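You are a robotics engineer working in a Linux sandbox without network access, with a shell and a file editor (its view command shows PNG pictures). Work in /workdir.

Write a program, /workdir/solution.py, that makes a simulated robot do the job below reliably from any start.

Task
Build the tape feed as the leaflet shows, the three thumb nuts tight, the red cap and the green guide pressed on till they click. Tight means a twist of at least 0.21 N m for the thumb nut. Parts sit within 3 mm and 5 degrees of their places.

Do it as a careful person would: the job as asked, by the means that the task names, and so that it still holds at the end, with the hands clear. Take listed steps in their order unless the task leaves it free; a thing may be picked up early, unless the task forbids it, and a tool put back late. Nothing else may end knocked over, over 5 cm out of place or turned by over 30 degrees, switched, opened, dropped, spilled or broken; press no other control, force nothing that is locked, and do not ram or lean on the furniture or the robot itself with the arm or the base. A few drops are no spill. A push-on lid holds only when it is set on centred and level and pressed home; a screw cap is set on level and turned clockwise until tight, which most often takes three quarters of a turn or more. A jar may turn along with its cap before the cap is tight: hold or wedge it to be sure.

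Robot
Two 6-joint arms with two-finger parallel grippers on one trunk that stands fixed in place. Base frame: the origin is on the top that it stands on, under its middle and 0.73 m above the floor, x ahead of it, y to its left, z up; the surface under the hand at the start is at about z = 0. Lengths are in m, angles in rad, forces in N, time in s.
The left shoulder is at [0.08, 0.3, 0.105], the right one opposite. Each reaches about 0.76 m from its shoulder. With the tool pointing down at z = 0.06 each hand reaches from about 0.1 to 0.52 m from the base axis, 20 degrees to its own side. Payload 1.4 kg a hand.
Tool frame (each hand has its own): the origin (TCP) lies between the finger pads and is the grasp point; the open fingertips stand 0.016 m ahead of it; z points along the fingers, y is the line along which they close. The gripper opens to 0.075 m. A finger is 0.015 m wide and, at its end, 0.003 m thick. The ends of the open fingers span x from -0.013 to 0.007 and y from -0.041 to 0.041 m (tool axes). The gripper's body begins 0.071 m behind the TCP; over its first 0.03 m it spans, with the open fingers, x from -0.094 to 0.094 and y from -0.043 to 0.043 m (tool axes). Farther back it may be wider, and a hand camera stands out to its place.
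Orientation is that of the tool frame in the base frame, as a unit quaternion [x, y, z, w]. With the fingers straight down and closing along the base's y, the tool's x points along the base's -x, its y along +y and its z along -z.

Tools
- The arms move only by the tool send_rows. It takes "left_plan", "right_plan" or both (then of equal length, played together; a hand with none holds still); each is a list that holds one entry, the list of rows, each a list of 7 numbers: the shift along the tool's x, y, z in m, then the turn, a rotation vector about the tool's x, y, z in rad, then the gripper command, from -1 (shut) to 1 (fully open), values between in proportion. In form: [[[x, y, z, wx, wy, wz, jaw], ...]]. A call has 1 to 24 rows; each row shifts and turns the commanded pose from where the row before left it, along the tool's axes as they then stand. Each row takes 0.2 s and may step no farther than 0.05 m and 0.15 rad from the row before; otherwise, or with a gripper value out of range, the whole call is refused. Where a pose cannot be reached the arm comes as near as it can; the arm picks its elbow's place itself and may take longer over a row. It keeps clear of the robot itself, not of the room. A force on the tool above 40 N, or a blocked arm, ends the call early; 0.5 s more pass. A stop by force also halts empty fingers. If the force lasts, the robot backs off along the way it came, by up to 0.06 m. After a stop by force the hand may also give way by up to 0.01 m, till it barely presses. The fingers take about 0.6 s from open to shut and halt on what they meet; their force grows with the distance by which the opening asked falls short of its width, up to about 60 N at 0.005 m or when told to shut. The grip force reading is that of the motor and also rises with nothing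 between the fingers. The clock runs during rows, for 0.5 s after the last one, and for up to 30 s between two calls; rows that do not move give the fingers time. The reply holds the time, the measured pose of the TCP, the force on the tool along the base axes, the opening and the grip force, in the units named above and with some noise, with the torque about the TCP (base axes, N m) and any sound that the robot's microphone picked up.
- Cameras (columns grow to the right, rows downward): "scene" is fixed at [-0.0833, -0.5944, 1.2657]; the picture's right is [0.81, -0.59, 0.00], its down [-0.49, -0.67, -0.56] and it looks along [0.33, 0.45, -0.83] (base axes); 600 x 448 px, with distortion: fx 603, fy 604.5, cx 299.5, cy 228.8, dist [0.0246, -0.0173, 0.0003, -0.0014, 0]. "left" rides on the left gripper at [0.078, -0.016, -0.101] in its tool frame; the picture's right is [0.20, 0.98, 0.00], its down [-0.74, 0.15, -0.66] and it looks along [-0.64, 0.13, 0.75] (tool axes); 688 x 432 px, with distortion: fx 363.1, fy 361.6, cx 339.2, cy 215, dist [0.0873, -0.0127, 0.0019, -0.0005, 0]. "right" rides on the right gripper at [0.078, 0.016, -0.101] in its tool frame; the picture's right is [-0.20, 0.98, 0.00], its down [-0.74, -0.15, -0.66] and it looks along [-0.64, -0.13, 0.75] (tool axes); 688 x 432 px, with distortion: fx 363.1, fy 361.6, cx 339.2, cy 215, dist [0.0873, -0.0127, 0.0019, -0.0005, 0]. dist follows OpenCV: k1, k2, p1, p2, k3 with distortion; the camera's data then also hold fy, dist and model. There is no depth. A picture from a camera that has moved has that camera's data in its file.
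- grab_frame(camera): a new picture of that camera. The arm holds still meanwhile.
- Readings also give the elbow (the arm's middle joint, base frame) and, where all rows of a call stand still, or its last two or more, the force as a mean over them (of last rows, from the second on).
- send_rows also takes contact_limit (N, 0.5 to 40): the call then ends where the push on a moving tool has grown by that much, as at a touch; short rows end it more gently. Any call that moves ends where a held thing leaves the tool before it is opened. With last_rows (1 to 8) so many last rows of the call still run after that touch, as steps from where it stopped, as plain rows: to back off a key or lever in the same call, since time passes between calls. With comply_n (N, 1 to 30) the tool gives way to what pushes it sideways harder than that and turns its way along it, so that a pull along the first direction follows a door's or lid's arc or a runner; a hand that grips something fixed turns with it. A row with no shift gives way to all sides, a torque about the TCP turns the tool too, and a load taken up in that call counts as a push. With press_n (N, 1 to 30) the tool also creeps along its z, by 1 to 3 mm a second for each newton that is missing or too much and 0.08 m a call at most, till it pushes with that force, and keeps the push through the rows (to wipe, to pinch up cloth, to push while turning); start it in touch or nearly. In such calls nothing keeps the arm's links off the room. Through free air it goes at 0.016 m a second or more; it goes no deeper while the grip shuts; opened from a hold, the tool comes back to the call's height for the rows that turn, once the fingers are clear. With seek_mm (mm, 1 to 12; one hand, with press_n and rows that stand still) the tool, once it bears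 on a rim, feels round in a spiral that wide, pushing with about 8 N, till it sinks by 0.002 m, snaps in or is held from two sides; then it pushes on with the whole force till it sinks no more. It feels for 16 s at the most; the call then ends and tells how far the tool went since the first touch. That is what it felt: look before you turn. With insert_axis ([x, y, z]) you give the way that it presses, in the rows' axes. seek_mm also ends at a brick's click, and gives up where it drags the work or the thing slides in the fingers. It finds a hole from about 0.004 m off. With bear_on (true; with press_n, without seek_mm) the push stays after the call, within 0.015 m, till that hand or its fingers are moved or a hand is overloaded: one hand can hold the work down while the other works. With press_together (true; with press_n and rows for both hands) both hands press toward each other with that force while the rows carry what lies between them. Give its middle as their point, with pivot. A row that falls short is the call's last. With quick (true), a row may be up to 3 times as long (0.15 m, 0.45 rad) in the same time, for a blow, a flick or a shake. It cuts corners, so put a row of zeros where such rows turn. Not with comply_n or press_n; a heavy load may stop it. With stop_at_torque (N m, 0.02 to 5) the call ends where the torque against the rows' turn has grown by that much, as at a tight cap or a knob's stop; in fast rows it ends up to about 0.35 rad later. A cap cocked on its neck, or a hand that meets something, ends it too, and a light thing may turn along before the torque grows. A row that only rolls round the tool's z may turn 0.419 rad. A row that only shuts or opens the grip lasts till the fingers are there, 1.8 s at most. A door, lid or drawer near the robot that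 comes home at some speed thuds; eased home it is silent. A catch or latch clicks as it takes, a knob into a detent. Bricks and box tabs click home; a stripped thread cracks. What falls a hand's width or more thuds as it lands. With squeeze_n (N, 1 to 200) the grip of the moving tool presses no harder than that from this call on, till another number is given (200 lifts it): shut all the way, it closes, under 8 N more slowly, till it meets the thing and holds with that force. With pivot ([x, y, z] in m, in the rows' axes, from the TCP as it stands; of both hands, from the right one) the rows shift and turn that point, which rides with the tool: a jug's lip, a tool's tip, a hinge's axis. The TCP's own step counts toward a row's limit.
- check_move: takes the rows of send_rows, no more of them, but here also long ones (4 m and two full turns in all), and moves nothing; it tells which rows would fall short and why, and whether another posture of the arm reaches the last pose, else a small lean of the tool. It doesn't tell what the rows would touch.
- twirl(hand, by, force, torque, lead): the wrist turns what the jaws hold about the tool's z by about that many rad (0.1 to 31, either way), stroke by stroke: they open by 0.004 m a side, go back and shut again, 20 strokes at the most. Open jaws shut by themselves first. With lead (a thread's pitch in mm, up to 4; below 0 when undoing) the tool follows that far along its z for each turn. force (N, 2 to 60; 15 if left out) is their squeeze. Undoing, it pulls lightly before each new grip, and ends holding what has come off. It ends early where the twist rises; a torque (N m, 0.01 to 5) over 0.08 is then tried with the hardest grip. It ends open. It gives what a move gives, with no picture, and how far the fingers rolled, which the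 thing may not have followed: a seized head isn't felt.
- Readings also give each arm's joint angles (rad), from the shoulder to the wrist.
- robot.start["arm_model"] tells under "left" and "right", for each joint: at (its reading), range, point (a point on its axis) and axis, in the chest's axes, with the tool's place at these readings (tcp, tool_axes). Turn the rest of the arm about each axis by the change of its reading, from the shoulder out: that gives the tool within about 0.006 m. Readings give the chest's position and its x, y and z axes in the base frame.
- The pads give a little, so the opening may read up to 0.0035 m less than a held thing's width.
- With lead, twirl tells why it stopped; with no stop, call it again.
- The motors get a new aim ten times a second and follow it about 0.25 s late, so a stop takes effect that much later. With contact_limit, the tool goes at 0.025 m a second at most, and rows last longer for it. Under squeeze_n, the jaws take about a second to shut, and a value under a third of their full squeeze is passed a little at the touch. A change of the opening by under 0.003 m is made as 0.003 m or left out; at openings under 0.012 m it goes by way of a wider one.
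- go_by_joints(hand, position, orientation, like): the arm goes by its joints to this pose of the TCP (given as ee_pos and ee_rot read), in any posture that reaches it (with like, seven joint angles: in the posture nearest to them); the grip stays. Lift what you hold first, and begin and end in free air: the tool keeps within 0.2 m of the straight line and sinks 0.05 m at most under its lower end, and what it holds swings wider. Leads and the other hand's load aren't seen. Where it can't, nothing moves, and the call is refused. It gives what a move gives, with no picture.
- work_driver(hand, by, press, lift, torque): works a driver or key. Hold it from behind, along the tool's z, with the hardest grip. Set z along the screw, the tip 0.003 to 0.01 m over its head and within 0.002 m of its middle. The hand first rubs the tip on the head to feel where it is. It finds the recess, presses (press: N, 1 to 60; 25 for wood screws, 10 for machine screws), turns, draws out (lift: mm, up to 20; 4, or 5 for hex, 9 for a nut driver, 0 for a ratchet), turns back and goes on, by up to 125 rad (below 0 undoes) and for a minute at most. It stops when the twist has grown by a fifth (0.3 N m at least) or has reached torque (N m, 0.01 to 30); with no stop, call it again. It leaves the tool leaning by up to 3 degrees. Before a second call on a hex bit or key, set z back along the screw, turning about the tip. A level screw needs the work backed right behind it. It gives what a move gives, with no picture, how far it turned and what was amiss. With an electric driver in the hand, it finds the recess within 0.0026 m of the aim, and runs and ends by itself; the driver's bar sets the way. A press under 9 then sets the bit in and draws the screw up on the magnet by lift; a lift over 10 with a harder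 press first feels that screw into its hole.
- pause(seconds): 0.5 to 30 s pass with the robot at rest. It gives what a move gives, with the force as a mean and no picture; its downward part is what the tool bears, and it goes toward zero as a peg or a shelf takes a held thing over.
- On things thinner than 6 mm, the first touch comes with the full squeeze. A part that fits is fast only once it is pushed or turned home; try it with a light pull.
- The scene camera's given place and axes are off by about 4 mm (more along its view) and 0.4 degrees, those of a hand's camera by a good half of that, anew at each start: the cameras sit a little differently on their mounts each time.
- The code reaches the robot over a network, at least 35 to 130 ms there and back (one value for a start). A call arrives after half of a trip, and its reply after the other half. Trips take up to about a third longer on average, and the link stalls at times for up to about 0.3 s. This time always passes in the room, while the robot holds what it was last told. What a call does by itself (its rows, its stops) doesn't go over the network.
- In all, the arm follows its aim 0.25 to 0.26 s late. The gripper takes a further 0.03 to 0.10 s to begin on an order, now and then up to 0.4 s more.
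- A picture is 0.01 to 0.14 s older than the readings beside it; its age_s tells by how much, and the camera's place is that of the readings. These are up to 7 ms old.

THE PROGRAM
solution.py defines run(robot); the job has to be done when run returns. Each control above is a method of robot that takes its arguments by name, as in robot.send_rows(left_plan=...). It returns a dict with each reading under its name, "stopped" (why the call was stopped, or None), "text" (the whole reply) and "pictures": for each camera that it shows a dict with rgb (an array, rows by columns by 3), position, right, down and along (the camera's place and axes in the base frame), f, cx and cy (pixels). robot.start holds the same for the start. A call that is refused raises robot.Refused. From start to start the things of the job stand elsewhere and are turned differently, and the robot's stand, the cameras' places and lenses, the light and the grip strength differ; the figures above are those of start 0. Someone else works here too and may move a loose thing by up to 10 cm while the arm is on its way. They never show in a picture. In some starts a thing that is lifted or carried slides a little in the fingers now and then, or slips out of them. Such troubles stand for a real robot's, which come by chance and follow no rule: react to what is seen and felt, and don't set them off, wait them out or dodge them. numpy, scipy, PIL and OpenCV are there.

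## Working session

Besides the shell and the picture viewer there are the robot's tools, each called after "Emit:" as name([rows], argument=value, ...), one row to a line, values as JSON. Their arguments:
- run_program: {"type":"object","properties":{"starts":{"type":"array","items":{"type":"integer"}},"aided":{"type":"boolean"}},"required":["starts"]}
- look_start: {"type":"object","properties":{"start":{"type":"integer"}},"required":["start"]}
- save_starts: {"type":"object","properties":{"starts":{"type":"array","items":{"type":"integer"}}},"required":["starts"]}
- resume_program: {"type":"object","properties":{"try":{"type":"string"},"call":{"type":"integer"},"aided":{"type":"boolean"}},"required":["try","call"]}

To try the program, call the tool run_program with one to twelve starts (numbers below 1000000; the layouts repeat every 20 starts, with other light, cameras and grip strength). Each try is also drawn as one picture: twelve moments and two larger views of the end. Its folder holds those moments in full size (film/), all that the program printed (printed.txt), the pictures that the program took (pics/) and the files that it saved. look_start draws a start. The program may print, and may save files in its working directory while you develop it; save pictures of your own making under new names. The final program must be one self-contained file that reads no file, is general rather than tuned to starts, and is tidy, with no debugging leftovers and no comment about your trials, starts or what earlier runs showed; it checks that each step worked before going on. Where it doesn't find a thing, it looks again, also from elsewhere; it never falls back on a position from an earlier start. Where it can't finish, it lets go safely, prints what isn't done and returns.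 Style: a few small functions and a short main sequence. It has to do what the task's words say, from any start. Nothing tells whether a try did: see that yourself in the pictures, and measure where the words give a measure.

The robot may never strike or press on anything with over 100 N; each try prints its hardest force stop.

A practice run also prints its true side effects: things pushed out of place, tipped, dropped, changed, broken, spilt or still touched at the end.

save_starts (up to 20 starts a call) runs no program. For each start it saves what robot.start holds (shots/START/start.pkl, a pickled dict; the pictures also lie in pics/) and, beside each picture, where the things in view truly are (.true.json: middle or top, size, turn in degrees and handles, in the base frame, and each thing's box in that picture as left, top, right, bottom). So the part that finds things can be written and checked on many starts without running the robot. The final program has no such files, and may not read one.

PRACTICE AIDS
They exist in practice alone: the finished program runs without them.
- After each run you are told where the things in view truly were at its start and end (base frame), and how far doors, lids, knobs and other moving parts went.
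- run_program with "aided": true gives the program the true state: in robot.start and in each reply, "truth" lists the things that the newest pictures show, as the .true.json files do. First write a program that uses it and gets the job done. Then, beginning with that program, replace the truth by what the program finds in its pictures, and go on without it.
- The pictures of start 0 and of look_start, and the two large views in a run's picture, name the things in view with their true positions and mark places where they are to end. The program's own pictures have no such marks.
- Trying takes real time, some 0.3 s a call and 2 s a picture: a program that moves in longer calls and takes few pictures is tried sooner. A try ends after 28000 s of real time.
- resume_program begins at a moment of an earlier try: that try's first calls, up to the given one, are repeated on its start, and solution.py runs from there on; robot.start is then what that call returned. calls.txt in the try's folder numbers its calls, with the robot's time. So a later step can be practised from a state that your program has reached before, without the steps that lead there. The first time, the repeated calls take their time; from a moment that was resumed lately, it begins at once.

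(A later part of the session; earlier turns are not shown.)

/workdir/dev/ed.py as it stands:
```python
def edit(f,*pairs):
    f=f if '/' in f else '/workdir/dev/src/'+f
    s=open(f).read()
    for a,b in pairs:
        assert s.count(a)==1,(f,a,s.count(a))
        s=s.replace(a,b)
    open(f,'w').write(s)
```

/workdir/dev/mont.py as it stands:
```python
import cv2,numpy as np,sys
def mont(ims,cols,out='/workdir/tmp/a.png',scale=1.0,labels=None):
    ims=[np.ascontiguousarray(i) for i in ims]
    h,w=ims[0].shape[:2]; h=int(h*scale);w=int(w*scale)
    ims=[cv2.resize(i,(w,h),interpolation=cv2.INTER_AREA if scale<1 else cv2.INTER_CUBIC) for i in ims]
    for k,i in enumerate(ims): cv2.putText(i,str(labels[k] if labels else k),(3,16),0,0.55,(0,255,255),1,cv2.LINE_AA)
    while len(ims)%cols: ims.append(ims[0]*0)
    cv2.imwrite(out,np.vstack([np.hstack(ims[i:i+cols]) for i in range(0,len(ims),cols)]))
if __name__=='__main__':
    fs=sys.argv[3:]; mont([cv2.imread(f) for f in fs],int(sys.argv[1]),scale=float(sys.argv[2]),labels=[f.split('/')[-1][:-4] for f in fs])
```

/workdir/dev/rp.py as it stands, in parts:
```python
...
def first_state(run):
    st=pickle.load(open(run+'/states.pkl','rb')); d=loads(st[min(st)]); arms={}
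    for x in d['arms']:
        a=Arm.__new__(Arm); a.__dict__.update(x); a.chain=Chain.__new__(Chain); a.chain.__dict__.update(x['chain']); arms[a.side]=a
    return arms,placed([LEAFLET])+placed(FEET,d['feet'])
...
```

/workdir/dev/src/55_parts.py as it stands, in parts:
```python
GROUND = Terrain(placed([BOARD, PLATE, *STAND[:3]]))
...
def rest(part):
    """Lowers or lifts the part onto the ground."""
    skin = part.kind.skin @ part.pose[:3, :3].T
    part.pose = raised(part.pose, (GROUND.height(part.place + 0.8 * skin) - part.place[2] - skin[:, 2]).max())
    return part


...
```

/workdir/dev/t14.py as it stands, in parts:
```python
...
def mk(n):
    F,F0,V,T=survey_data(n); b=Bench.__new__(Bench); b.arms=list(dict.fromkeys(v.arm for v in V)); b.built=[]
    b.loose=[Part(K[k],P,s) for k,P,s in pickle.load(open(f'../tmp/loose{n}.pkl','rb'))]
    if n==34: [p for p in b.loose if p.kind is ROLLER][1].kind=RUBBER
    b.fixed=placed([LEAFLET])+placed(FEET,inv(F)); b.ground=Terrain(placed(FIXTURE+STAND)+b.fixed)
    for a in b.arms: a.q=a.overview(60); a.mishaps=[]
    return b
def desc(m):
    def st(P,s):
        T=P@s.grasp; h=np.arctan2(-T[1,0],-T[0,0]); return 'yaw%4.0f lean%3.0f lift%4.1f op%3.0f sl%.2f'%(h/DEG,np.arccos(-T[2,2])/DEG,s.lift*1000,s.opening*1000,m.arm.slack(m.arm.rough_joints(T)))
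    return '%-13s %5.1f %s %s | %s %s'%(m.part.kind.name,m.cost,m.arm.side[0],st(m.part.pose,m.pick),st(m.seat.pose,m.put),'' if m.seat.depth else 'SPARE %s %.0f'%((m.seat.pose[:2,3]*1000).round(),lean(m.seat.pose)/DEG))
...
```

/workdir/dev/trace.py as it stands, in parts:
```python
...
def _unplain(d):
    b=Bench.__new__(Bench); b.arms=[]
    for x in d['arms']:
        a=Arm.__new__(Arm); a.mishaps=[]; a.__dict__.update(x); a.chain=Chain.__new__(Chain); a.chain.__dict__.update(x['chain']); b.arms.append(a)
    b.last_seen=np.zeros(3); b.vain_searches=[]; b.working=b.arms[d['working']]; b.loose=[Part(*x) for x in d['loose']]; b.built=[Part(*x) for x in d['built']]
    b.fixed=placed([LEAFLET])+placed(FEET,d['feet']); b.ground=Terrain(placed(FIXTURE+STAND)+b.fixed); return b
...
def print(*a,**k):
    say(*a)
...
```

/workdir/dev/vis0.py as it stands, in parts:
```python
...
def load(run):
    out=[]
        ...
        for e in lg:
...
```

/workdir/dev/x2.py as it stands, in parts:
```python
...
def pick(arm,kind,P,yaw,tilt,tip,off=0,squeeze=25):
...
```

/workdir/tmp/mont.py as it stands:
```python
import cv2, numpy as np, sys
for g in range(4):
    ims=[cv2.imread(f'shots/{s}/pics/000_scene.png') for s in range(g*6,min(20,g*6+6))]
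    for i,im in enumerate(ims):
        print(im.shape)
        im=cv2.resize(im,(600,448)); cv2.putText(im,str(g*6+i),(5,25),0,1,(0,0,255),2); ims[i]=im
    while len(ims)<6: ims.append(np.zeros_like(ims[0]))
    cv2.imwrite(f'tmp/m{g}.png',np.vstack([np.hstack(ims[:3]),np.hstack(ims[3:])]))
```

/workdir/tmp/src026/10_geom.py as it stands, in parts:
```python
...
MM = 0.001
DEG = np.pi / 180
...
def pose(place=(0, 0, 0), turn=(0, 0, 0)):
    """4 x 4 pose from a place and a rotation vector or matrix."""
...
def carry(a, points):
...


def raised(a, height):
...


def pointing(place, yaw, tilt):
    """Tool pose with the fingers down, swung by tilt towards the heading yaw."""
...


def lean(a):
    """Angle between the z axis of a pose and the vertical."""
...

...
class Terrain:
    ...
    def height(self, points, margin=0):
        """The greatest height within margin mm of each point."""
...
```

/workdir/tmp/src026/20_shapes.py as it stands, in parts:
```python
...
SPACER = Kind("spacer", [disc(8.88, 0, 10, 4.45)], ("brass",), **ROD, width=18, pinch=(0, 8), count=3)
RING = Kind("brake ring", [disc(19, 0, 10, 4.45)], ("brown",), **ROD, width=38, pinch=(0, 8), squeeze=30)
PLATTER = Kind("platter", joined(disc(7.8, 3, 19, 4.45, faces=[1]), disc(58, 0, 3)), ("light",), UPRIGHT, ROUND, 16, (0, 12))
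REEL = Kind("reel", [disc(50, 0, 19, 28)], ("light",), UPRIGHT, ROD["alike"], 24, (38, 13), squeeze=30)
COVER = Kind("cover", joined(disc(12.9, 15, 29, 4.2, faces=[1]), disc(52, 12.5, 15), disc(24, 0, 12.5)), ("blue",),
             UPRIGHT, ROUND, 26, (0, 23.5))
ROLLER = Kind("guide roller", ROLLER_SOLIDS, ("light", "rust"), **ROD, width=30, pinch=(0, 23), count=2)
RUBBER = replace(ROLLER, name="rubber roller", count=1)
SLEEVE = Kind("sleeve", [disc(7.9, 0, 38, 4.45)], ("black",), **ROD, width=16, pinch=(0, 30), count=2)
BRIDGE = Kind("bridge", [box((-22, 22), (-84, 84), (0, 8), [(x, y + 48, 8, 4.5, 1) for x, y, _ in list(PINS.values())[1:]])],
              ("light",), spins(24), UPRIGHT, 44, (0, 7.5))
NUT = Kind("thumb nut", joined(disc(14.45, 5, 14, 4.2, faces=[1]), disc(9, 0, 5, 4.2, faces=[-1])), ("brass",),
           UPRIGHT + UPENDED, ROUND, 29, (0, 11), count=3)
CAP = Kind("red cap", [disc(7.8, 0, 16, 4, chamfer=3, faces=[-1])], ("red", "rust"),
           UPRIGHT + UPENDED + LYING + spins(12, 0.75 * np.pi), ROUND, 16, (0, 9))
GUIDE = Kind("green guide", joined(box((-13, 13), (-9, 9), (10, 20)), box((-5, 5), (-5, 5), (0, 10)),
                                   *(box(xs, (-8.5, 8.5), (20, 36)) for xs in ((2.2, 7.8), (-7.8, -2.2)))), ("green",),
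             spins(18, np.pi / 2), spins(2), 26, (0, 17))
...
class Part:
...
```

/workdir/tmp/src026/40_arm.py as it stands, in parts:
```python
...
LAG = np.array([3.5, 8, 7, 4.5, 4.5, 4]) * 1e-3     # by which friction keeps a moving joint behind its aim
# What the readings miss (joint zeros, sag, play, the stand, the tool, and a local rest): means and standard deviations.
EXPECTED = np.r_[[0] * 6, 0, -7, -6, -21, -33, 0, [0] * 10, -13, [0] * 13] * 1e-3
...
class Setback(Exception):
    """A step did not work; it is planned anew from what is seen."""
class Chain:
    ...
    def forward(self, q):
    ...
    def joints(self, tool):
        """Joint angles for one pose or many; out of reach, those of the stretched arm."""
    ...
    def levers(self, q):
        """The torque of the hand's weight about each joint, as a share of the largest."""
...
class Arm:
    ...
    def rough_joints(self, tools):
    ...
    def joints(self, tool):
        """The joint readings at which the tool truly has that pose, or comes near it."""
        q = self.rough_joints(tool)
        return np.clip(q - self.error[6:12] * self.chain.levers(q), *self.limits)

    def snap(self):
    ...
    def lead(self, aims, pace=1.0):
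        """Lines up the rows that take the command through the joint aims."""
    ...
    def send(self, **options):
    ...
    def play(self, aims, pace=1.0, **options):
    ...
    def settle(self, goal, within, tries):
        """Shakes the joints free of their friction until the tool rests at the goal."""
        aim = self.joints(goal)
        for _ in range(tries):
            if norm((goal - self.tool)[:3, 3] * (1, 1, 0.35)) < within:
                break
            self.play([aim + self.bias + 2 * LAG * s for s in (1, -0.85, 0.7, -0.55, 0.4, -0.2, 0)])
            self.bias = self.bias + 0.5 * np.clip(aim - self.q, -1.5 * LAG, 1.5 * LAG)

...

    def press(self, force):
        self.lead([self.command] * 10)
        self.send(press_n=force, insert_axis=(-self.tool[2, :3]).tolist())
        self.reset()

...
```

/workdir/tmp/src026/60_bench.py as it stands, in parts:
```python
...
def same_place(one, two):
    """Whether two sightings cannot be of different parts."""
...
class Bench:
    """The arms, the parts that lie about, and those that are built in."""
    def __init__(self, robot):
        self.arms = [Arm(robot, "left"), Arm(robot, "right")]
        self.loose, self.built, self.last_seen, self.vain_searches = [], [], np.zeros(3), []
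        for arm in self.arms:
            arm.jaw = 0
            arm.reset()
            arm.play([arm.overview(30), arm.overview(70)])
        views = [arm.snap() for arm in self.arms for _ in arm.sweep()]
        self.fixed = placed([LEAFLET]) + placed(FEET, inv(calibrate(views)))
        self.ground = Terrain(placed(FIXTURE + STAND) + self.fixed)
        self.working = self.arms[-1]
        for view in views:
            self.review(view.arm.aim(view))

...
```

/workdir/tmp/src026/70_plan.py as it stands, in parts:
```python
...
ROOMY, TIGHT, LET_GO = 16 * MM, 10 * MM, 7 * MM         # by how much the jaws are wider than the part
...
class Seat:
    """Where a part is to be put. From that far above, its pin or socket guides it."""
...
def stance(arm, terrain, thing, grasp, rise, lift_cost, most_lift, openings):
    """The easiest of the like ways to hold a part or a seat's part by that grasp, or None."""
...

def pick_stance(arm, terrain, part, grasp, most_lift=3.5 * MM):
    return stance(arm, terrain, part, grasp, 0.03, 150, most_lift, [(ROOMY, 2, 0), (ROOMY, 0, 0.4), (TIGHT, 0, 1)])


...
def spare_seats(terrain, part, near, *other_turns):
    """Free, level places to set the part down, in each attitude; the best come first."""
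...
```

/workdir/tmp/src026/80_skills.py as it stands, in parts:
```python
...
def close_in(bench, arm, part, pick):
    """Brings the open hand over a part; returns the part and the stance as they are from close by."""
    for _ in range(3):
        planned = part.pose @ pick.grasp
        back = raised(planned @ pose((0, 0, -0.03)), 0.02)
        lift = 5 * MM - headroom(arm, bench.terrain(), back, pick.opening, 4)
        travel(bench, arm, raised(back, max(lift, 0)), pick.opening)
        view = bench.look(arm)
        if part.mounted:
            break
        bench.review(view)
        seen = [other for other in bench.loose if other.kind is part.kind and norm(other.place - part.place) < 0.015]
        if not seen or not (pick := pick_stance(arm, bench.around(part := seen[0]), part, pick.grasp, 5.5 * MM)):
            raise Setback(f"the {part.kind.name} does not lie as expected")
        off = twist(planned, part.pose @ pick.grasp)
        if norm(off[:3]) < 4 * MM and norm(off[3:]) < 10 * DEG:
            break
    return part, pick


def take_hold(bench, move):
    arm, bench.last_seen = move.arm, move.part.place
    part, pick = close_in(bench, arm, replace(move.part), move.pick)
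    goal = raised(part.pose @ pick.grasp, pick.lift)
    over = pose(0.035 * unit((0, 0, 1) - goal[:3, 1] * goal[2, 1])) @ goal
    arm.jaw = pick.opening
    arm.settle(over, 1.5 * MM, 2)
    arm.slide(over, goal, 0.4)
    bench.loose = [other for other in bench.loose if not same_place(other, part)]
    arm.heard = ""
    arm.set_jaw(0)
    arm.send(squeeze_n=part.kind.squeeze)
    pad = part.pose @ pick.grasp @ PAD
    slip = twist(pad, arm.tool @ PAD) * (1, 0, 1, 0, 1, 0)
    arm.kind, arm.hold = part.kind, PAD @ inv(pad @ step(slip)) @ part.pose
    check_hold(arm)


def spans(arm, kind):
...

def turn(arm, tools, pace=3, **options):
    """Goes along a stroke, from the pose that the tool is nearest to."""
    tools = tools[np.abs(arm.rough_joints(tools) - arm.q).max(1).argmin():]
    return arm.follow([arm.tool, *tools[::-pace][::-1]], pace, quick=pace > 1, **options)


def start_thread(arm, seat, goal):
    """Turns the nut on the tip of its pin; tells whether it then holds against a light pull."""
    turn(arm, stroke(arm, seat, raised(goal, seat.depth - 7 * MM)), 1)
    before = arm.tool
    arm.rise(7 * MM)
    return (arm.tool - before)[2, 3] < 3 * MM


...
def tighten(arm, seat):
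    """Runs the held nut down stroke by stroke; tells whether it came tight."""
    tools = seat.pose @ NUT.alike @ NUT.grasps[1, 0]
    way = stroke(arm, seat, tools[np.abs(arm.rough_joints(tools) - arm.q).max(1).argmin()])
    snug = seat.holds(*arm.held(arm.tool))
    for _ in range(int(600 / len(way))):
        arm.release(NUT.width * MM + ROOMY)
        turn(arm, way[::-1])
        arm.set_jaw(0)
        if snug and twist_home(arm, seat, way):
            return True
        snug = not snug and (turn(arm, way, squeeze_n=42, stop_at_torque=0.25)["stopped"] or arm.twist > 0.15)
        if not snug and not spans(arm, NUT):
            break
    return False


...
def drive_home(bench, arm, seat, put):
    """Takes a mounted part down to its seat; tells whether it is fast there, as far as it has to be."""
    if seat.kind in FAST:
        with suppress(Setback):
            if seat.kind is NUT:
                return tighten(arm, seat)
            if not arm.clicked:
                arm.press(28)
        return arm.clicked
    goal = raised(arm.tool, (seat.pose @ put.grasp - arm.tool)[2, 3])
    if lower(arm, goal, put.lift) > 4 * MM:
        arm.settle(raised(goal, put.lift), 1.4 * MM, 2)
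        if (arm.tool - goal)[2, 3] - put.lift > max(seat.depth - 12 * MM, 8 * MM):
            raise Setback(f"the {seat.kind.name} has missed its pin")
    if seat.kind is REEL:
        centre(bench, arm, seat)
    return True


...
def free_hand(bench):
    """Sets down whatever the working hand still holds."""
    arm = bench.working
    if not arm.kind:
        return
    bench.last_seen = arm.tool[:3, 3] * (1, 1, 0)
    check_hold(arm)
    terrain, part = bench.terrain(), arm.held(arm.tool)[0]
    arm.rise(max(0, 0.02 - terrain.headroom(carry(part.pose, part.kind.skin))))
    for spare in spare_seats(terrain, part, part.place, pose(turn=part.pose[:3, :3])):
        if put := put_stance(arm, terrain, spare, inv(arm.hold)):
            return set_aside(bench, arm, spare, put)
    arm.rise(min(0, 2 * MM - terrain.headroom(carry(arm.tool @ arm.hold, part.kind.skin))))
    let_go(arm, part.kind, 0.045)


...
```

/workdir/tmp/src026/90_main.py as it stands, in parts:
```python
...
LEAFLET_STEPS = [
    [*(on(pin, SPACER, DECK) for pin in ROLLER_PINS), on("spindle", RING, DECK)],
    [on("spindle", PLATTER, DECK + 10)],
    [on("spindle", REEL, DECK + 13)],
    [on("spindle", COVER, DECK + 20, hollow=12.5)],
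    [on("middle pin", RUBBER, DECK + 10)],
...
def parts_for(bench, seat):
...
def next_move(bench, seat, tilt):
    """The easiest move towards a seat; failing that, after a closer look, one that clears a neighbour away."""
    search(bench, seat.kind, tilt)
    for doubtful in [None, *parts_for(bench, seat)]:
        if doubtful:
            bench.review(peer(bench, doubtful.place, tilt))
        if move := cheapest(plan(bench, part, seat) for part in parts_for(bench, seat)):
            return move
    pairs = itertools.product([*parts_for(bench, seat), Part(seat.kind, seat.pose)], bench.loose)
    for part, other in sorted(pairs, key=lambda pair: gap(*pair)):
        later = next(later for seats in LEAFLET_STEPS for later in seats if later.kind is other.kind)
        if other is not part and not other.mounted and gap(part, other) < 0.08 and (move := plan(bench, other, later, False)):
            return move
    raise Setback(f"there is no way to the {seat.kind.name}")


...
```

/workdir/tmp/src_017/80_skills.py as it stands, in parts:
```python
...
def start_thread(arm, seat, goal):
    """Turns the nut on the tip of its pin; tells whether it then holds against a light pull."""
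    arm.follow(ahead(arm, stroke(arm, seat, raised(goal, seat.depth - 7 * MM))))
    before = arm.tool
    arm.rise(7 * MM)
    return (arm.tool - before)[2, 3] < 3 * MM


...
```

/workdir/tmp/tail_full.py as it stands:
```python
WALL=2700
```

```bash
cd /workdir/dev; export OMP_NUM_THREADS=1 OPENBLAS_NUM_THREADS=1; cat > /tmp/e.py <<'E'
from ed import edit
edit('40_arm.py',
("""        q = self.rough_joints(tool)
        return np.clip(q - self.error[6:12] * self.chain.levers(q), *self.limits)
""","""        q, (low, high) = self.rough_joints(tool), self.limits
        q -= self.error[6:12] * self.chain.levers(q)
        q[1:4] += max(low[2] - q[2], 0) * np.array([-0.5, 1, -0.5])     # out of reach, the hand draws in but stays as high
        return np.clip(q, low, high)
"""),
("""self.play([aim + self.bias + 2 * LAG * s for s in (1, -0.85, 0.7, -0.55, 0.4, -0.2, 0)])""",
 """self.play([aim + self.bias + SHAKE * s for s in (1, -0.85, 0.7, -0.55, 0.4, -0.2, 0)])"""),
("""# What the readings miss""","""SHAKE = LAG * (2, -2, 2, 2, 2, 2)                   # stirs every joint, but the tool only a little
# What the readings miss"""),
("""    def press(self, force):
        self.lead([self.command] * 10)
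        self.send(press_n=force,""","""    def press(self, force, rows):
        self.lead([self.command] * rows)
        self.send(press_n=force,"""))
edit('70_plan.py',
("""def pick_stance(arm, terrain, part, grasp, most_lift=3.5 * MM):
    return stance(arm, terrain, part, grasp, 0.03, 150, most_lift, [(ROOMY, 2, 0), (ROOMY, 0, 0.4), (TIGHT, 0, 1)])
""","""def pick_stance(arm, terrain, part, grasp, leeway=0):
    most = (7 if part.kind is GUIDE else 3.5) * MM + leeway
    return stance(arm, terrain, part, grasp, 0.03, 150, most, [(ROOMY, 2, 0), (ROOMY, 0, 0.4), (TIGHT, 0, 1)])
"""))
edit('80_skills.py',
("part, pick.grasp, 5.5 * MM)","part, pick.grasp, 2 * MM)"),
("""    bench.loose = [other for other in bench.loose if not same_place(other, part)]
""","""    bench.loose = [other for other in bench.loose if not same_place(other, part)]
    bench.origin = Seat(part.kind, part.pose)
"""),
("""    for spare in spare_seats(terrain, part, part.place, pose(turn=part.pose[:3, :3])):""",
 """    for spare in [*spare_seats(terrain, part, part.place, pose(turn=part.pose[:3, :3])), bench.origin]:"""),
("def turn(arm, tools, pace=3, **options):","def turn(arm, tools, pace=1, **options):"),
("raised(goal, seat.depth - 7 * MM)), 1)","raised(goal, seat.depth - 7 * MM)))"),
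("        turn(arm, way[::-1])\n","        turn(arm, way[::-1], 3)\n"),
("""        snug = not snug and (turn(arm, way, squeeze_n=42, stop_at_torque=0.25)["stopped"] or arm.twist > 0.15)
        if not snug and not spans(arm, NUT):
""","""        snug = turn(arm, way, squeeze_n=42, stop_at_torque=0.2)["stopped"] or arm.twist > 0.15
        if not spans(arm, NUT):
"""),
("""            if not arm.clicked:
                arm.press(28)
""","""            for rows in (12, 24):
                if not arm.clicked:
                    arm.press(28, rows)
"""))
edit('60_bench.py',
("""        self.loose, self.built, self.last_seen, self.vain_searches = [], [], np.zeros(3), []
""","""        self.loose, self.built, self.last_seen, self.vain_searches = [], [], np.zeros(3), []
        self.origin = None      # where the held part lay
"""))
edit('90_main.py',
("""            return move
    pairs =""","""            return move
    if not parts_for(bench, seat):
        raise Setback(f"the {seat.kind.name} is not to be seen")
    pairs ="""))
E
PYTHONPATH=. python3 /tmp/e.py; cat > t43.py <<'E'
from rp import *
arms,_=first_state('/workdir/runs/026_start60')
for a in arms.values():
  for pl,tilt in(((0,-.048,.08),0),((0,.108,.08),0),((0,-.152,.05),52),((-.05,-.3 if a.side=='right' else .3,.04),0)):
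    q=a.joints(pointing(np.array(pl),(90 if a.side=='right' else -90)*DEG,tilt*DEG))
    print(a.side,pl,*[np.round((a.chain.forward(q+2*LAG*np.array(s))-a.chain.forward(q))[:3,3]*1000,1) for s in((1,1,1,1,1,1),(1,-1,1,1,1,1),(1,-1,1,-1,1,1),(1,-1,1,-1,-1,1),(1,-1,1,1,-1,1))])
E
python3 t43.py
```

```text
left (0, -0.048, 0.08) [-5.5  3.5 -7.4] [-4.9  2.9  2.7] [-1.7 -0.   2.1] [-3.7 -2.2  1.5] [-6.9  0.6  2.1]
left (0, 0.108, 0.08) [-6.5  1.6 -6.5] [-5.7  1.3  1.5] [-1.6 -0.   1.1] [-2.6 -2.9  0.3] [-6.7 -1.5  0.7]
left (0, -0.152, 0.05) [ -7.2   3.2 -12.1] [-5.6  2.   0. ] [-2.8 -0.1  1.9] [-5.1 -1.7  3.1] [-7.9  0.4  1.3]
left (-0.05, 0.3, 0.04) [-7.2 -3.3 -6.9] [-5.2 -2.5  0.7] [-1.2 -0.8  0.9] [-0.1 -3.5  0.2] [-4.  -5.2 -0. ]
right (0, -0.048, 0.08) [ -1.1  -5.6 -10.4] [-0.4 -4.5  4. ] [ 2.  -0.8  3.8] [ 4.5 -2.5  4.1] [ 2.1 -6.2  4.3]
right (0, 0.108, 0.08) [-0.7 -6.4 -9.9] [ 0.3 -4.3  4.3] [ 2.2 -0.3  3.7] [ 4.9 -1.6  4. ] [ 3.  -5.5  4.6]
right (0, -0.152, 0.05) [ -4.5  -5.1 -10.7] [-3.1 -4.1  1. ] [-0.2 -2.2  3. ] [ 2.1 -3.7  1.7] [-0.8 -5.7 -0.2]
right (-0.05, -0.3, 0.04) [-5.7 -5.5 -6.8] [-4.  -4.   0.9] [-0.6 -1.3  0.5] [ 1.3 -3.6  1. ] [-2.  -6.4  1.4]
```

```bash
cd /workdir/dev; export OMP_NUM_THREADS=1 OPENBLAS_NUM_THREADS=1; sed -i 's/SHAKE = LAG \* (2, -2, 2, 2, 2, 2)                  /SHAKE = LAG * (2, -2, 2, -2, 2, 2)                 /' src/40_arm.py; grep -n "SHAKE =" src/40_arm.py; sed -i 's/    b.last_seen=np.zeros(3);/    b.origin=None; b.last_seen=np.zeros(3);/' trace.py; cat build.sh smoke.py; cd ..; dev/build.sh dev/dbg.py dev/trace.py tmp/tail_full.py; timeout 300 python3 dev/smoke.py 026_start60 45 | tail -5
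```

```text
6:SHAKE = LAG * (2, -2, 2, -2, 2, 2)                  # stirs every joint, but the tool only a little
#!/bin/bash
# build.sh [tail files...]  -> solution.py
cd /workdir; cat dev/src/*.py "$@" > solution.py
# runs /workdir/solution.py against a recorded run's replies (no physics): catches Python errors
import sys,os,runpy,glob,pickle,json,numpy as np,cv2,tempfile
from scipy.spatial.transform import Rotation
run=glob.glob('/workdir/runs/'+(sys.argv[1] if len(sys.argv)>1 else '025_start60')+'*')[0]; N=int(sys.argv[2]) if len(sys.argv)>2 else 70
start,log=pickle.load(open(run+'/rec.pkl','rb'))
def pic(cam,meta):
    for x in sorted(glob.glob(f'{run}/pics/*_{cam}.png')):
        if np.allclose(json.load(open(x[:-3]+'json'))['position'],meta['position'],atol=1e-9): return dict(meta,rgb=cv2.imread(x)[...,::-1].copy())
class Done(BaseException): pass
class R:
    class Refused(Exception): pass
    def __init__(s): s.start=start; s.n=0; s.last=start; s.pics={}
    def __getattr__(s,name):
        def call(**kw):
            s.n+=1
            if s.n>N: raise Done()
            if s.n<=len(log) and log[s.n-1][0]==name and s.n<=30:
                r=log[s.n-1][2]
                if name=='grab_frame': r=dict(r,pictures={c:pic(c,m) for c,m in r['pictures'].items()}); s.pics.update(r['pictures'])
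                else: s.last=r
                return r
            if name=='grab_frame': return dict(pictures=s.pics)
            r=dict(s.last,stopped=None)
            for h in('left','right'):
                for row in kw.get(h+'_plan',[[]])[0]:
                    Q=Rotation.from_quat(r[h+'_ee_rot']); r[h+'_ee_pos']=list(r[h+'_ee_pos']+Q.apply(row[:3])); r[h+'_ee_rot']=list((Q*Rotation.from_rotvec(row[3:6])).as_quat())
            s.last=r; return r
        return call
os.chdir(tempfile.mkdtemp())
try: runpy.run_path('/workdir/solution.py')['run'](R())
except Done: print('smoke ok')
if os.path.exists('log.txt'): print(open('log.txt').read()[:600])
  #44 align [ 1.5 -0.   0.9  0.7 -1.6  0.3] sup 0.09 len 1727
Trying anew: the spacer does not lie as expected.
  #44 PEER [100.3 -28.7  14.2] 0
cpu 18 wall 17
```

```bash
cd /workdir/dev; export OMP_NUM_THREADS=1 OPENBLAS_NUM_THREADS=1; cat > t44.py <<'E'
# planner on random layouts: t44.py first last
from t14 import *
import lib
lib.search=lambda *a:0; lib.peer=lambda *a:0; Bench.review=lambda *a:0
POOL={}
for n in range(20,40):
    for k,P,s in pickle.load(open(f'../tmp/loose{n}.pkl','rb')): POOL.setdefault(k,[]).append(P)
def flat(p): return carry(p.pose,p.kind.skin)
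def random_layout(rng,b):
    b.loose=[]
    for kind in [BRIDGE,PLATTER,REEL,COVER,RING,*[SPACER]*3,RUBBER,ROLLER,ROLLER,SLEEVE,SLEEVE,*[NUT]*3,CAP,GUIDE]:
        for _ in range(2000):
            P=POOL[kind.name][rng.integers(len(POOL[kind.name]))]
            if kind is BRIDGE: p=Part(kind,P,1); break
            level=min(norm(P[2,:3]-t[2,:3]) for t in kind.rests)<.04
            if level:
                p=rest(Part(kind,pose(P[:3,3]+np.r_[rng.uniform(-.025,.025,2),0],(0,0,rng.uniform(0,7)))@pose(turn=P[:3,:3]),1))
                h=b.ground.height(flat(p),1)
                low=flat(p)[:,2]<flat(p)[:,2].min()+.007
                if (h>flat(p)[:,2]+.0008).any() or np.ptp(GROUND.height(p.place+.8*(flat(p)-p.place)[low]))>.001 or flat(p)[:,2].min()>.017: continue
            else: p=Part(kind,P,1)
            from scipy.spatial import cKDTree
            t=cKDTree(flat(p)[:,:2])
            if all(t.query(flat(o)[:,:2])[0].min()>.009 for o in b.loose): break
        b.loose.append(p)
def play(b,n,verbose=False):
    t0=time.time(); cnt=0
    for st in LEAFLET_STEPS:
        for seat in st:
            for k in range(7):
                ps=[p for p in b.loose if p.kind is seat.kind]
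                try: m=next_move(b,seat,0)
                except Setback: print(n,'NO PLAN',seat.kind.name,[((p.place*1000).round(),round(lean(p.pose)/DEG)) for p in ps],flush=True); m=None; break
                cnt+=1
                if verbose or m.cost>9: print(n,desc(m),flush=True)
                m.part.pose=m.seat.pose; m.arm.q=m.arm.rough_joints(m.seat.pose@m.put.grasp)
                if m.seat is seat: break
            else: print(n,'ENDLESS',seat.kind.name,flush=True)
            b.loose.remove(m.part if m and m.seat is seat else ps[0]); b.built.append(Part(seat.kind,seat.pose))
    print(n,'moves',cnt,'%.0fs'%(time.time()-t0),flush=True)
def make(n):
    rng=np.random.default_rng(n); b=mk(20+n%20); random_layout(rng,b); return b
if __name__=='__main__':
    for n in range(int(sys.argv[1]),int(sys.argv[2])+1): play(make(n),n,sys.argv[1]==sys.argv[2])
E
python3 t44.py 0 0 | cut -c1-200; nohup nice -n 19 python3 t44.py 1 60 > ../tmp/rand1.txt 2>&1 &
```

```text
0 spacer          1.1 l yaw -10 lean 22 lift 1.4 op 34 sl0.68 | yaw -60 lean 23 lift 1.4 op 25 sl0.86 
0 spacer          0.6 l yaw-145 lean 15 lift 0.0 op 34 sl0.17 | yaw-135 lean 15 lift 0.0 op 25 sl0.51 
0 spacer          0.7 r yaw  39 lean 15 lift 0.9 op 34 sl0.53 | yaw  60 lean 15 lift 0.9 op 25 sl0.56 
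0 brake ring      0.1 l yaw-101 lean  0 lift 0.0 op 54 sl0.36 | yaw-105 lean  0 lift 0.0 op 45 sl0.52 
0 platter         0.1 l yaw -82 lean  0 lift 0.0 op 32 sl0.44 | yaw-105 lean  0 lift 0.0 op 23 sl0.47 
0 reel            0.4 l yaw  91 lean  5 lift 0.0 op 40 sl0.34 | yaw -75 lean 15 lift 0.0 op 31 sl0.51 
0 cover           0.1 l yaw -86 lean  0 lift 0.0 op 42 sl0.34 | yaw -90 lean  0 lift 0.0 op 33 sl0.38 
0 rubber roller   0.3 l yaw -82 lean 15 lift 0.0 op 46 sl0.43 | yaw-105 lean 15 lift 0.0 op 37 sl0.47 
0 guide roller    0.6 l yaw -74 lean 23 lift 0.0 op 46 sl0.43 | yaw -90 lean 23 lift 0.0 op 37 sl0.58 
0 guide roller    2.7 r yaw-130 lean 38 lift 2.2 op 46 sl0.26 | yaw  90 lean 52 lift 0.0 op 37 sl0.84 
0 sleeve          0.1 l yaw -96 lean  7 lift 0.0 op 32 sl0.60 | yaw -75 lean  8 lift 0.0 op 23 sl0.49 
0 sleeve          0.4 r yaw  27 lean 15 lift 0.0 op 32 sl0.54 | yaw  45 lean 15 lift 0.0 op 23 sl0.56 
0 bridge          0.7 r yaw  90 lean 15 lift 0.0 op 60 sl0.55 | yaw  90 lean 15 lift 0.0 op 51 sl0.27 
0 thumb nut       0.3 l yaw-123 lean  0 lift 0.0 op 45 sl0.25 | yaw -75 lean  0 lift 0.0 op 36 sl0.31 
0 thumb nut       0.4 l yaw-129 lean  0 lift 0.9 op 45 sl0.18 | yaw-105 lean  0 lift 0.0 op 36 sl0.31 
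0 thumb nut       1.1 l yaw  -0 lean 51 lift 0.0 op 45 sl0.68 | yaw-150 lean  0 lift 0.0 op 36 sl0.23 
0 green guide     7.4 r yaw -11 lean 22 lift 3.5 op 42 sl0.83 | yaw -10 lean 23 lift 0.4 op 33 sl0.78 SPARE [ -50. -220.] 90
0 green guide     2.6 r yaw 170 lean 38 lift 0.0 op 42 sl0.28 | yaw  90 lean 52 lift 0.0 op 33 sl0.76 
0 red cap         0.4 r yaw  51 lean 15 lift 0.0 op 32 sl0.77 | yaw  60 lean 15 lift 0.0 op 23 sl0.32 
0 moves 19 16s
```

Emit:
run_program(starts=[80,87,89,90,92,97,85,94], aided=true)

```text
start 80: the program ran to its end; ended at 1472 s after 682 calls; force stops 0; side effects: none; picture: runs/027_start80/film.png
truly, at the start (base frame, m): brake ring middle [0.475, 0.297, 0.014], turned -73.0 degrees; reel platter middle [0.32, 0.415, 0.019], turned -90.0 degrees; small tape reel middle [0.362, 0.579, 0.019], turned -178.0 degrees; reel cover middle [0.465, 0.415, 0.024], turned -90.0 degrees; brass spacer middle [0.446, -0.04, 0.014], turned 127.0 degrees; guide roller middle [0.481, -0.354, 0.014], turned -169.0 degrees; brass spacer middle [0.488, 0.249, 0.014], turned -165.0 degrees; rubber roller middle [0.363, -0.145, 0.022], turned 94.0 degrees; brass spacer middle [0.435, 0.115, 0.014], turned 95.0 degrees; guide roller middle [0.252, -0.081, 0.022], turned -139.0 degrees; pillar sleeve middle [0.224, -0.153, 0.007], turned -90.0 degrees; pillar sleeve middle [0.473, -0.116, 0.034], turned -153.0 degrees; roller bridge middle [0.42, -0.17, 0.029], turned -90.0 degrees; thumb nut middle [0.445, 0.055, 0.016], turned 163.0 degrees; thumb nut middle [0.496, 0.103, 0.016], turned 152.0 degrees; thumb nut middle [0.484, 0.515, 0.016], turned -12.0 degrees
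truly, at the end (base frame, m): reel platter middle [0.334, 0.253, 0.04], turned -119.0 degrees; small tape reel middle [0.334, 0.252, 0.043], turned 124.0 degrees; reel cover middle [0.334, 0.253, 0.055], turned -120.0 degrees; brass spacer middle [0.323, 0.098, 0.026], turned 128.0 degrees; guide roller middle [0.346, 0.063, 0.045], turned 56.0 degrees; brass spacer middle [0.345, 0.063, 0.026], turned -142.0 degrees; rubber roller middle [0.324, 0.097, 0.045], turned 121.0 degrees; pillar sleeve middle [0.335, 0.027, 0.04], turned -127.0 degrees; pillar sleeve middle [0.335, 0.167, 0.04], turned -152.0 degrees; roller bridge middle [0.334, 0.096, 0.063], turned -90.0 degrees; thumb nut middle [0.335, 0.253, 0.077], turned 123.0 degrees; thumb nut middle [0.335, 0.027, 0.074], turned 99.0 degrees; thumb nut middle [0.335, 0.167, 0.074], turned -96.0 degrees; oil cap middle [0.324, 0.097, 0.075], turned 32.0 degrees; tape guide middle [0.335, -0.007, 0.041], turned -90.0 degrees
Trying anew: the spacer does not lie as expected.
The tape feed is built.

start 87: the program ran to its end; ended at 1753 s after 808 calls; force stops 0; side effects: none; picture: runs/027_start87/film.png
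truly, at the start (base frame, m): brake ring middle [0.504, 0.275, 0.014], turned 178.0 degrees; reel platter middle [0.334, 0.401, 0.019], turned 89.0 degrees; small tape reel middle [0.32, 0.625, 0.017], turned -10.0 degrees; reel cover middle [0.465, 0.415, 0.024], turned -90.0 degrees; brass spacer middle [0.498, 0.054, 0.014], turned -131.0 degrees; brass spacer middle [0.434, 0.207, 0.014], turned 0.0 degrees; rubber roller middle [0.262, -0.162, 0.022], turned -180.0 degrees; brass spacer middle [0.446, 0.173, 0.014], turned -162.0 degrees; guide roller middle [0.256, -0.097, 0.022], turned 52.0 degrees; pillar sleeve middle [0.235, 0.054, 0.019], turned 157.0 degrees; roller bridge middle [0.42, -0.17, 0.029], turned -90.0 degrees; thumb nut middle [0.441, -0.011, 0.016], turned 79.0 degrees; thumb nut middle [0.508, 0.131, 0.016], turned 176.0 degrees; thumb nut middle [0.336, 0.526, 0.016], turned 117.0 degrees; oil cap middle [0.205, -0.315, 0.008], turned 99.0 degrees; tape guide middle [0.494, -0.305, 0.018], turned 163.0 degrees
truly, at the end (base frame, m): reel platter middle [0.334, 0.253, 0.04], turned 56.0 degrees; small tape reel middle [0.335, 0.253, 0.043], turned -173.0 degrees; reel cover middle [0.334, 0.253, 0.055], turned -105.0 degrees; brass spacer middle [0.345, 0.062, 0.026], turned 170.0 degrees; guide roller middle [0.346, 0.062, 0.045], turned 1.0 degrees; brass spacer middle [0.324, 0.096, 0.026], turned -14.0 degrees; rubber roller middle [0.324, 0.097, 0.045], turned -150.0 degrees; guide roller middle [0.345, 0.132, 0.045], turned 82.0 degrees; pillar sleeve middle [0.334, 0.167, 0.04], turned 172.0 degrees; pillar sleeve middle [0.334, 0.027, 0.04], turned 52.0 degrees; roller bridge middle [0.334, 0.098, 0.063], turned -90.0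 degrees; thumb nut middle [0.335, 0.027, 0.074], turned 66.0 degrees; thumb nut middle [0.335, 0.167, 0.074], turned 139.0 degrees; thumb nut middle [0.335, 0.253, 0.077], turned 9.0 degrees; oil cap middle [0.205, -0.315, 0.008], turned 99.0 degrees; tape guide middle [0.494, -0.305, 0.018], turned 164.0 degrees
Trying anew: the thumb nut is not home.
WALL LIMIT

start 89: the program ran to its end; ended at 953 s after 411 calls; force stops 0; side effects: none; picture: runs/027_start89/film.png
truly, at the start (base frame, m): brake ring middle [0.415, 0.225, 0.014], turned -90.0 degrees; small tape reel middle [0.401, 0.501, 0.019], turned -98.0 degrees; reel cover middle [0.415, 0.365, 0.024], turned -90.0 degrees; brass spacer middle [0.433, 0.069, 0.014], turned 26.0 degrees; guide roller middle [0.171, -0.332, 0.014], turned 81.0 degrees; brass spacer middle [0.384, 0.075, 0.014], turned -127.0 degrees; rubber roller middle [0.285, -0.145, 0.022], turned -90.0 degrees; brass spacer middle [0.425, 0.02, 0.014], turned -146.0 degrees; guide roller middle [0.285, -0.215, 0.022], turned -90.0 degrees; pillar sleeve middle [0.456, -0.13, 0.034], turned -174.0 degrees; pillar sleeve middle [0.235, -0.143, 0.028], turned -114.0 degrees; roller bridge middle [0.37, -0.22, 0.029], turned -90.0 degrees; thumb nut middle [0.43, -0.026, 0.016], turned -177.0 degrees; thumb nut middle [0.399, -0.113, 0.016], turned 99.0 degrees; thumb nut middle [0.189, 0.538, 0.009], turned 146.0 degrees; oil cap middle [0.508, -0.207, 0.009], turned -60.0 degrees
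truly, at the end (base frame, m): reel platter middle [0.285, 0.203, 0.041], turned -175.0 degrees; small tape reel middle [0.285, 0.203, 0.044], turned -143.0 degrees; reel cover middle [0.285, 0.203, 0.056], turned -120.0 degrees; brass spacer middle [0.274, 0.048, 0.026], turned 23.0 degrees; guide roller middle [0.296, 0.012, 0.045], turned 91.0 degrees; rubber roller middle [0.274, 0.047, 0.045], turned -76.0 degrees; guide roller middle [0.296, 0.082, 0.045], turned -16.0 degrees; pillar sleeve middle [0.284, 0.117, 0.04], turned -83.0 degrees
Trying anew: the platter does not lie as expected.
Trying anew: stopped in row 6 (right hand): the held thing left the tool; the commanded pose is now the measured one.
Trying anew: the guide roller is not in the fingers.
Trying anew: stopped in row 5 (right hand): the held thing left the tool; the commanded pose is now the measured one.
Trying anew: the guide roller is not in the fingers.
Trying anew: there is no way to the sleeve.
Trying anew: there is no way to the sleeve.
Trying anew: there is no way to the sleeve.
Trying anew: there is no way to the sleeve.
Trying anew: there is no way to the sleeve.
Trying anew: there is no way to the sleeve.
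Trying anew: there is no way to the sleeve.
Trying anew: there is no way to the sleeve.
Trying anew: there is no way to the sleeve.
Trying anew: there is no way to the sleeve.
Trying anew: there is no way to the sleeve.
Trying anew: there is no way to the sleeve.
Trying anew: there is no way to the sleeve.
Trying anew: there is no way to the sleeve.
Trying anew: there is no way to the sleeve.
Trying anew: there is no way to the sleeve.
Trying anew: there is no way to the sleeve.
Trying anew: there is no way to the sleeve.
Trying anew: there is no way to the sleeve.
Trying anew: there is no way to the sleeve.
Not built in: sleeve, bridge, thumb nut, thumb nut, thumb nut, green guide, red cap.

start 90: the program ran to its end; ended at 1743 s after 768 calls; force stops 0; side effects: none; picture: runs/027_start90/film.png
truly, at the start (base frame, m): brake ring middle [0.493, 0.321, 0.014], turned -158.0 degrees; reel platter middle [0.301, 0.424, 0.019], turned 11.0 degrees; small tape reel middle [0.448, 0.625, 0.017], turned -105.0 degrees; reel cover middle [0.502, 0.442, 0.024], turned 57.0 degrees; brass spacer middle [0.441, 0.103, 0.014], turned -47.0 degrees; guide roller middle [0.331, -0.339, 0.018], turned 88.0 degrees; brass spacer middle [0.505, 0.174, 0.014], turned 5.0 degrees; rubber roller middle [0.239, -0.148, 0.018], turned -111.0 degrees; brass spacer middle [0.494, 0.109, 0.014], turned -89.0 degrees; pillar sleeve middle [0.325, -0.127, 0.028], turned 101.0 degrees; pillar sleeve middle [0.288, -0.141, 0.028], turned -81.0 degrees; roller bridge middle [0.42, -0.17, 0.029], turned -90.0 degrees; thumb nut middle [0.441, 0.021, 0.016], turned 85.0 degrees; thumb nut middle [0.497, -0.038, 0.016], turned -38.0 degrees; tape guide middle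 [0.45, -0.293, 0.018], turned 129.0 degrees; tape feed base middle [0.335, 0.145, 0.044], turned -90.0 degrees
truly, at the end (base frame, m): reel platter middle [0.335, 0.253, 0.04], turned -50.0 degrees; small tape reel middle [0.334, 0.253, 0.043], turned -165.0 degrees; reel cover middle [0.335, 0.252, 0.055], turned 26.0 degrees; rubber roller middle [0.324, 0.097, 0.045], turned -52.0 degrees; pillar sleeve middle [0.335, 0.167, 0.04], turned 132.0 degrees; pillar sleeve middle [0.335, 0.027, 0.04], turned -69.0 degrees; roller bridge middle [0.335, 0.096, 0.063], turned -90.0 degrees; thumb nut middle [0.335, 0.253, 0.077], turned 57.0 degrees; thumb nut middle [0.335, 0.167, 0.074], turned 73.0 degrees; thumb nut middle [0.335, 0.027, 0.074], turned -59.0 degrees; oil cap middle [0.264, -0.246, 0.017], turned -180.0 degrees; tape guide middle [0.45, -0.293, 0.018], turned 133.0 degrees; tape feed board middle [0.388, 0.145, 0.014], turned -90.0 degrees; tape feed base middle [0.335, 0.145, 0.044], turned -90.0 degrees; tape feed leaflet middle [0.633, 0.145, 0.133], turned -90.0 degrees
Trying anew: the brake ring is not in the fingers.
Trying anew: stopped in row 6 (left hand): the held thing left the tool; the commanded pose is now the measured one.
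Trying anew: the thumb nut is not in the fingers.
Trying anew: stopped in row 5 (left hand): the held thing left the tool; the commanded pose is now the measured one.
Trying anew: the thumb nut is not in the fingers.
Trying anew: stopped in row 5 (right hand): the held thing left the tool; the commanded pose is now the measured one.
Trying anew: the thumb nut is not in the fingers.
Trying anew: the thumb nut is not home.
Trying anew: the thumb nut is not in the fingers.
Trying anew: the thumb nut is not to be seen.
WALL LIMIT

start 92: the program ran to its end; ended at 1548 s after 739 calls; force stops 0; side effects: none; picture: runs/027_start92/film.png
truly, at the start (base frame, m): brake ring middle [0.412, 0.078, 0.014], turned -61.0 degrees; reel platter middle [0.254, 0.356, 0.019], turned -96.0 degrees; small tape reel middle [0.395, 0.497, 0.019], turned -108.0 degrees; reel cover middle [0.415, 0.365, 0.024], turned -90.0 degrees; brass spacer middle [0.406, 0.026, 0.014], turned -27.0 degrees; guide roller middle [0.366, -0.349, 0.022], turned -29.0 degrees; brass spacer middle [0.434, -0.016, 0.014], turned 112.0 degrees; rubber roller middle [0.225, -0.222, 0.022], turned -100.0 degrees; brass spacer middle [0.423, 0.269, 0.014], turned 178.0 degrees; guide roller middle [0.281, -0.148, 0.022], turned 129.0 degrees; pillar sleeve middle [0.231, -0.171, 0.028], turned -149.0 degrees; pillar sleeve middle [0.457, -0.131, 0.034], turned 65.0 degrees; roller bridge middle [0.37, -0.22, 0.029], turned -90.0 degrees; thumb nut middle [0.39, -0.032, 0.016], turned -160.0 degrees; thumb nut middle [0.382, -0.092, 0.016], turned 64.0 degrees; thumb nut middle [0.207, 0.477, 0.016], turned 119.0 degrees
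truly, at the end (base frame, m): reel platter middle [0.284, 0.203, 0.04], turned -97.0 degrees; small tape reel middle [0.285, 0.203, 0.043], turned -135.0 degrees; reel cover middle [0.285, 0.203, 0.055], turned -118.0 degrees; rubber roller middle [0.273, 0.047, 0.045], turned 35.0 degrees; pillar sleeve middle [0.285, -0.023, 0.04], turned -149.0 degrees; pillar sleeve middle [0.285, 0.117, 0.04], turned 93.0 degrees; roller bridge middle [0.285, 0.048, 0.063], turned -90.0 degrees; thumb nut middle [0.285, 0.117, 0.074], turned 27.0 degrees; thumb nut middle [0.285, -0.023, 0.074], turned -109.0 degrees; thumb nut middle [0.285, 0.203, 0.077], turned -46.0 degrees; oil cap middle [0.274, 0.047, 0.075], turned -3.0 degrees; tape guide middle [0.285, -0.057, 0.041], turned -90.0 degrees; tape feed base middle [0.285, 0.095, 0.044], turned -90.0 degrees; tape feed board middle [0.338, 0.095, 0.014], turned -90.0 degrees; tape feed leaflet middle [0.583, 0.095, 0.133], turned -90.0 degrees
Trying anew: stopped in row 4 (left hand): the held thing left the tool; the commanded pose is now the measured one.
Trying anew: the platter is not in the fingers.
Trying anew: stopped in row 6 (right hand): the held thing left the tool; the commanded pose is now the measured one.
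Trying anew: the bridge is not in the fingers.
Trying anew: the thumb nut is not home.
WALL LIMIT

start 97: the program ran to its end; ended at 1503 s after 660 calls; force stops 0; side effects: none; picture: runs/027_start97/film.png
truly, at the start (base frame, m): brake ring middle [0.46, 0.264, 0.014], turned -136.0 degrees; reel platter middle [0.264, 0.418, 0.019], turned -40.0 degrees; small tape reel middle [0.468, 0.51, 0.019], turned -97.0 degrees; reel cover middle [0.465, 0.365, 0.024], turned -90.0 degrees; brass spacer middle [0.452, 0.136, 0.014], turned -36.0 degrees; guide roller middle [0.361, -0.27, 0.022], turned 56.0 degrees; brass spacer middle [0.509, 0.135, 0.014], turned 14.0 degrees; rubber roller middle [0.289, -0.141, 0.022], turned -17.0 degrees; brass spacer middle [0.489, 0.022, 0.014], turned 5.0 degrees; guide roller middle [0.351, -0.182, 0.022], turned 99.0 degrees; pillar sleeve middle [0.477, -0.13, 0.034], turned -12.0 degrees; pillar sleeve middle [0.235, -0.133, 0.019], turned -22.0 degrees; roller bridge middle [0.42, -0.22, 0.029], turned -90.0 degrees; thumb nut middle [0.369, -0.125, 0.016], turned -179.0 degrees; thumb nut middle [0.436, 0.03, 0.016], turned 111.0 degrees; thumb nut middle [0.379, 0.509, 0.016], turned 131.0 degrees
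truly, at the end (base frame, m): reel platter middle [0.335, 0.203, 0.04], turned -68.0 degrees; small tape reel middle [0.335, 0.203, 0.043], turned -115.0 degrees; reel cover middle [0.335, 0.204, 0.055], turned -91.0 degrees; rubber roller middle [0.324, 0.048, 0.045], turned -44.0 degrees; pillar sleeve middle [0.335, -0.022, 0.04], turned 24.0 degrees; roller bridge middle [0.336, 0.048, 0.063], turned -90.0 degrees; thumb nut middle [0.335, -0.023, 0.074], turned -28.0 degrees; thumb nut middle [0.335, 0.117, 0.074], turned 74.0 degrees; thumb nut middle [0.335, 0.203, 0.077], turned 25.0 degrees; oil cap middle [0.324, 0.047, 0.075], turned 43.0 degrees; tape guide middle [0.335, -0.057, 0.041], turned -89.0 degrees
Trying anew: the thumb nut is not home.
Trying anew: the thumb nut is not home.
Trying anew: the green guide is not home.
The tape feed is built.

start 85: the program ran to its end; ended at 1482 s after 680 calls; force stops 0; side effects: none; picture: runs/027_start85/film.png
truly, at the start (base frame, m): brake ring middle [0.434, 0.206, 0.014], turned -164.0 degrees; reel platter middle [0.27, 0.365, 0.019], turned -90.0 degrees; small tape reel middle [0.386, 0.526, 0.019], turned 172.0 degrees; reel cover middle [0.415, 0.365, 0.024], turned -90.0 degrees; brass spacer middle [0.384, 0.157, 0.014], turned -55.0 degrees; guide roller middle [0.173, -0.294, 0.014], turned 86.0 degrees; brass spacer middle [0.441, 0.117, 0.014], turned -5.0 degrees; rubber roller middle [0.22, -0.163, 0.022], turned 128.0 degrees; brass spacer middle [0.403, 0.286, 0.014], turned -156.0 degrees; guide roller middle [0.211, -0.106, 0.022], turned -96.0 degrees; pillar sleeve middle [0.44, -0.137, 0.034], turned -20.0 degrees; roller bridge middle [0.37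, -0.22, 0.029], turned -90.0 degrees; thumb nut middle [0.445, -0.01, 0.016], turned 29.0 degrees; thumb nut middle [0.389, -0.093, 0.016], turned -57.0 degrees; oil cap middle [0.449, -0.373, 0.017], turned 115.0 degrees; tape guide middle [0.222, -0.342, 0.018], turned 33.0 degrees
truly, at the end (base frame, m): reel platter middle [0.285, 0.204, 0.04], turned -106.0 degrees; small tape reel middle [0.285, 0.203, 0.043], turned 121.0 degrees; reel cover middle [0.285, 0.204, 0.055], turned -91.0 degrees; rubber roller middle [0.274, 0.048, 0.045], turned 114.0 degrees; guide roller middle [0.296, 0.082, 0.045], turned -67.0 degrees; pillar sleeve middle [0.285, 0.117, 0.04], turned -64.0 degrees; pillar sleeve middle [0.285, -0.023, 0.04], turned -16.0 degrees; roller bridge middle [0.286, 0.048, 0.063], turned -90.0 degrees; thumb nut middle [0.285, 0.117, 0.074], turned -160.0 degrees; thumb nut middle [0.285, -0.023, 0.074], turned 126.0 degrees; thumb nut middle [0.285, 0.203, 0.077], turned 19.0 degrees; oil cap middle [0.274, 0.047, 0.075], turned 99.0 degrees; tape guide middle [0.285, -0.057, 0.041], turned -90.0 degrees
The tape feed is built.

start 94: the program ran to its end; ended at 1677 s after 767 calls; force stops 0; side effects: none; picture: runs/027_start94/film.png
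truly, at the start (base frame, m): brake ring middle [0.387, 0.242, 0.014], turned 112.0 degrees; reel platter middle [0.27, 0.465, 0.019], turned -90.0 degrees; small tape reel middle [0.338, 0.631, 0.019], turned -171.0 degrees; reel cover middle [0.415, 0.465, 0.024], turned -90.0 degrees; brass spacer middle [0.376, 0.126, 0.014], turned -122.0 degrees; guide roller middle [0.357, -0.268, 0.022], turned 102.0 degrees; brass spacer middle [0.461, 0.148, 0.014], turned -118.0 degrees; rubber roller middle [0.285, -0.045, 0.022], turned -90.0 degrees; brass spacer middle [0.389, 0.178, 0.014], turned -179.0 degrees; guide roller middle [0.268, -0.125, 0.022], turned -162.0 degrees; pillar sleeve middle [0.242, -0.002, 0.028], turned 133.0 degrees; pillar sleeve middle [0.236, -0.072, 0.028], turned 143.0 degrees; roller bridge middle [0.37, -0.12, 0.029], turned -90.0 degrees; thumb nut middle [0.45, 0.069, 0.016], turned 139.0 degrees; thumb nut middle [0.446, -0.016, 0.016], turned 2.0 degrees; thumb nut middle [0.235, 0.642, 0.016], turned 109.0 degrees
truly, at the end (base frame, m): reel platter middle [0.286, 0.303, 0.04], turned -106.0 degrees; small tape reel middle [0.285, 0.303, 0.043], turned 101.0 degrees; reel cover middle [0.286, 0.303, 0.055], turned -135.0 degrees; rubber roller middle [0.274, 0.147, 0.045], turned -75.0 degrees; pillar sleeve middle [0.285, 0.217, 0.04], turned 178.0 degrees; pillar sleeve middle [0.284, 0.077, 0.04], turned 172.0 degrees; roller bridge middle [0.286, 0.148, 0.063], turned -90.0 degrees; thumb nut middle [0.285, 0.217, 0.074], turned -55.0 degrees; thumb nut middle [0.285, 0.077, 0.074], turned -41.0 degrees; thumb nut middle [0.285, 0.303, 0.077], turned 10.0 degrees; oil cap middle [0.274, 0.147, 0.075], turned -154.0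 degrees; tape guide middle [0.285, 0.043, 0.041], turned -90.0 degrees; tape feed base middle [0.285, 0.195, 0.044], turned -90.0 degrees; tape feed board middle [0.338, 0.195, 0.014], turned -90.0 degrees
Trying anew: the reel is not home.
Trying anew: the thumb nut is not home.
Trying anew: the thumb nut is not home.
Trying anew: the red cap is not home.
Trying anew: the red cap is not home.
The tape feed is built.
```

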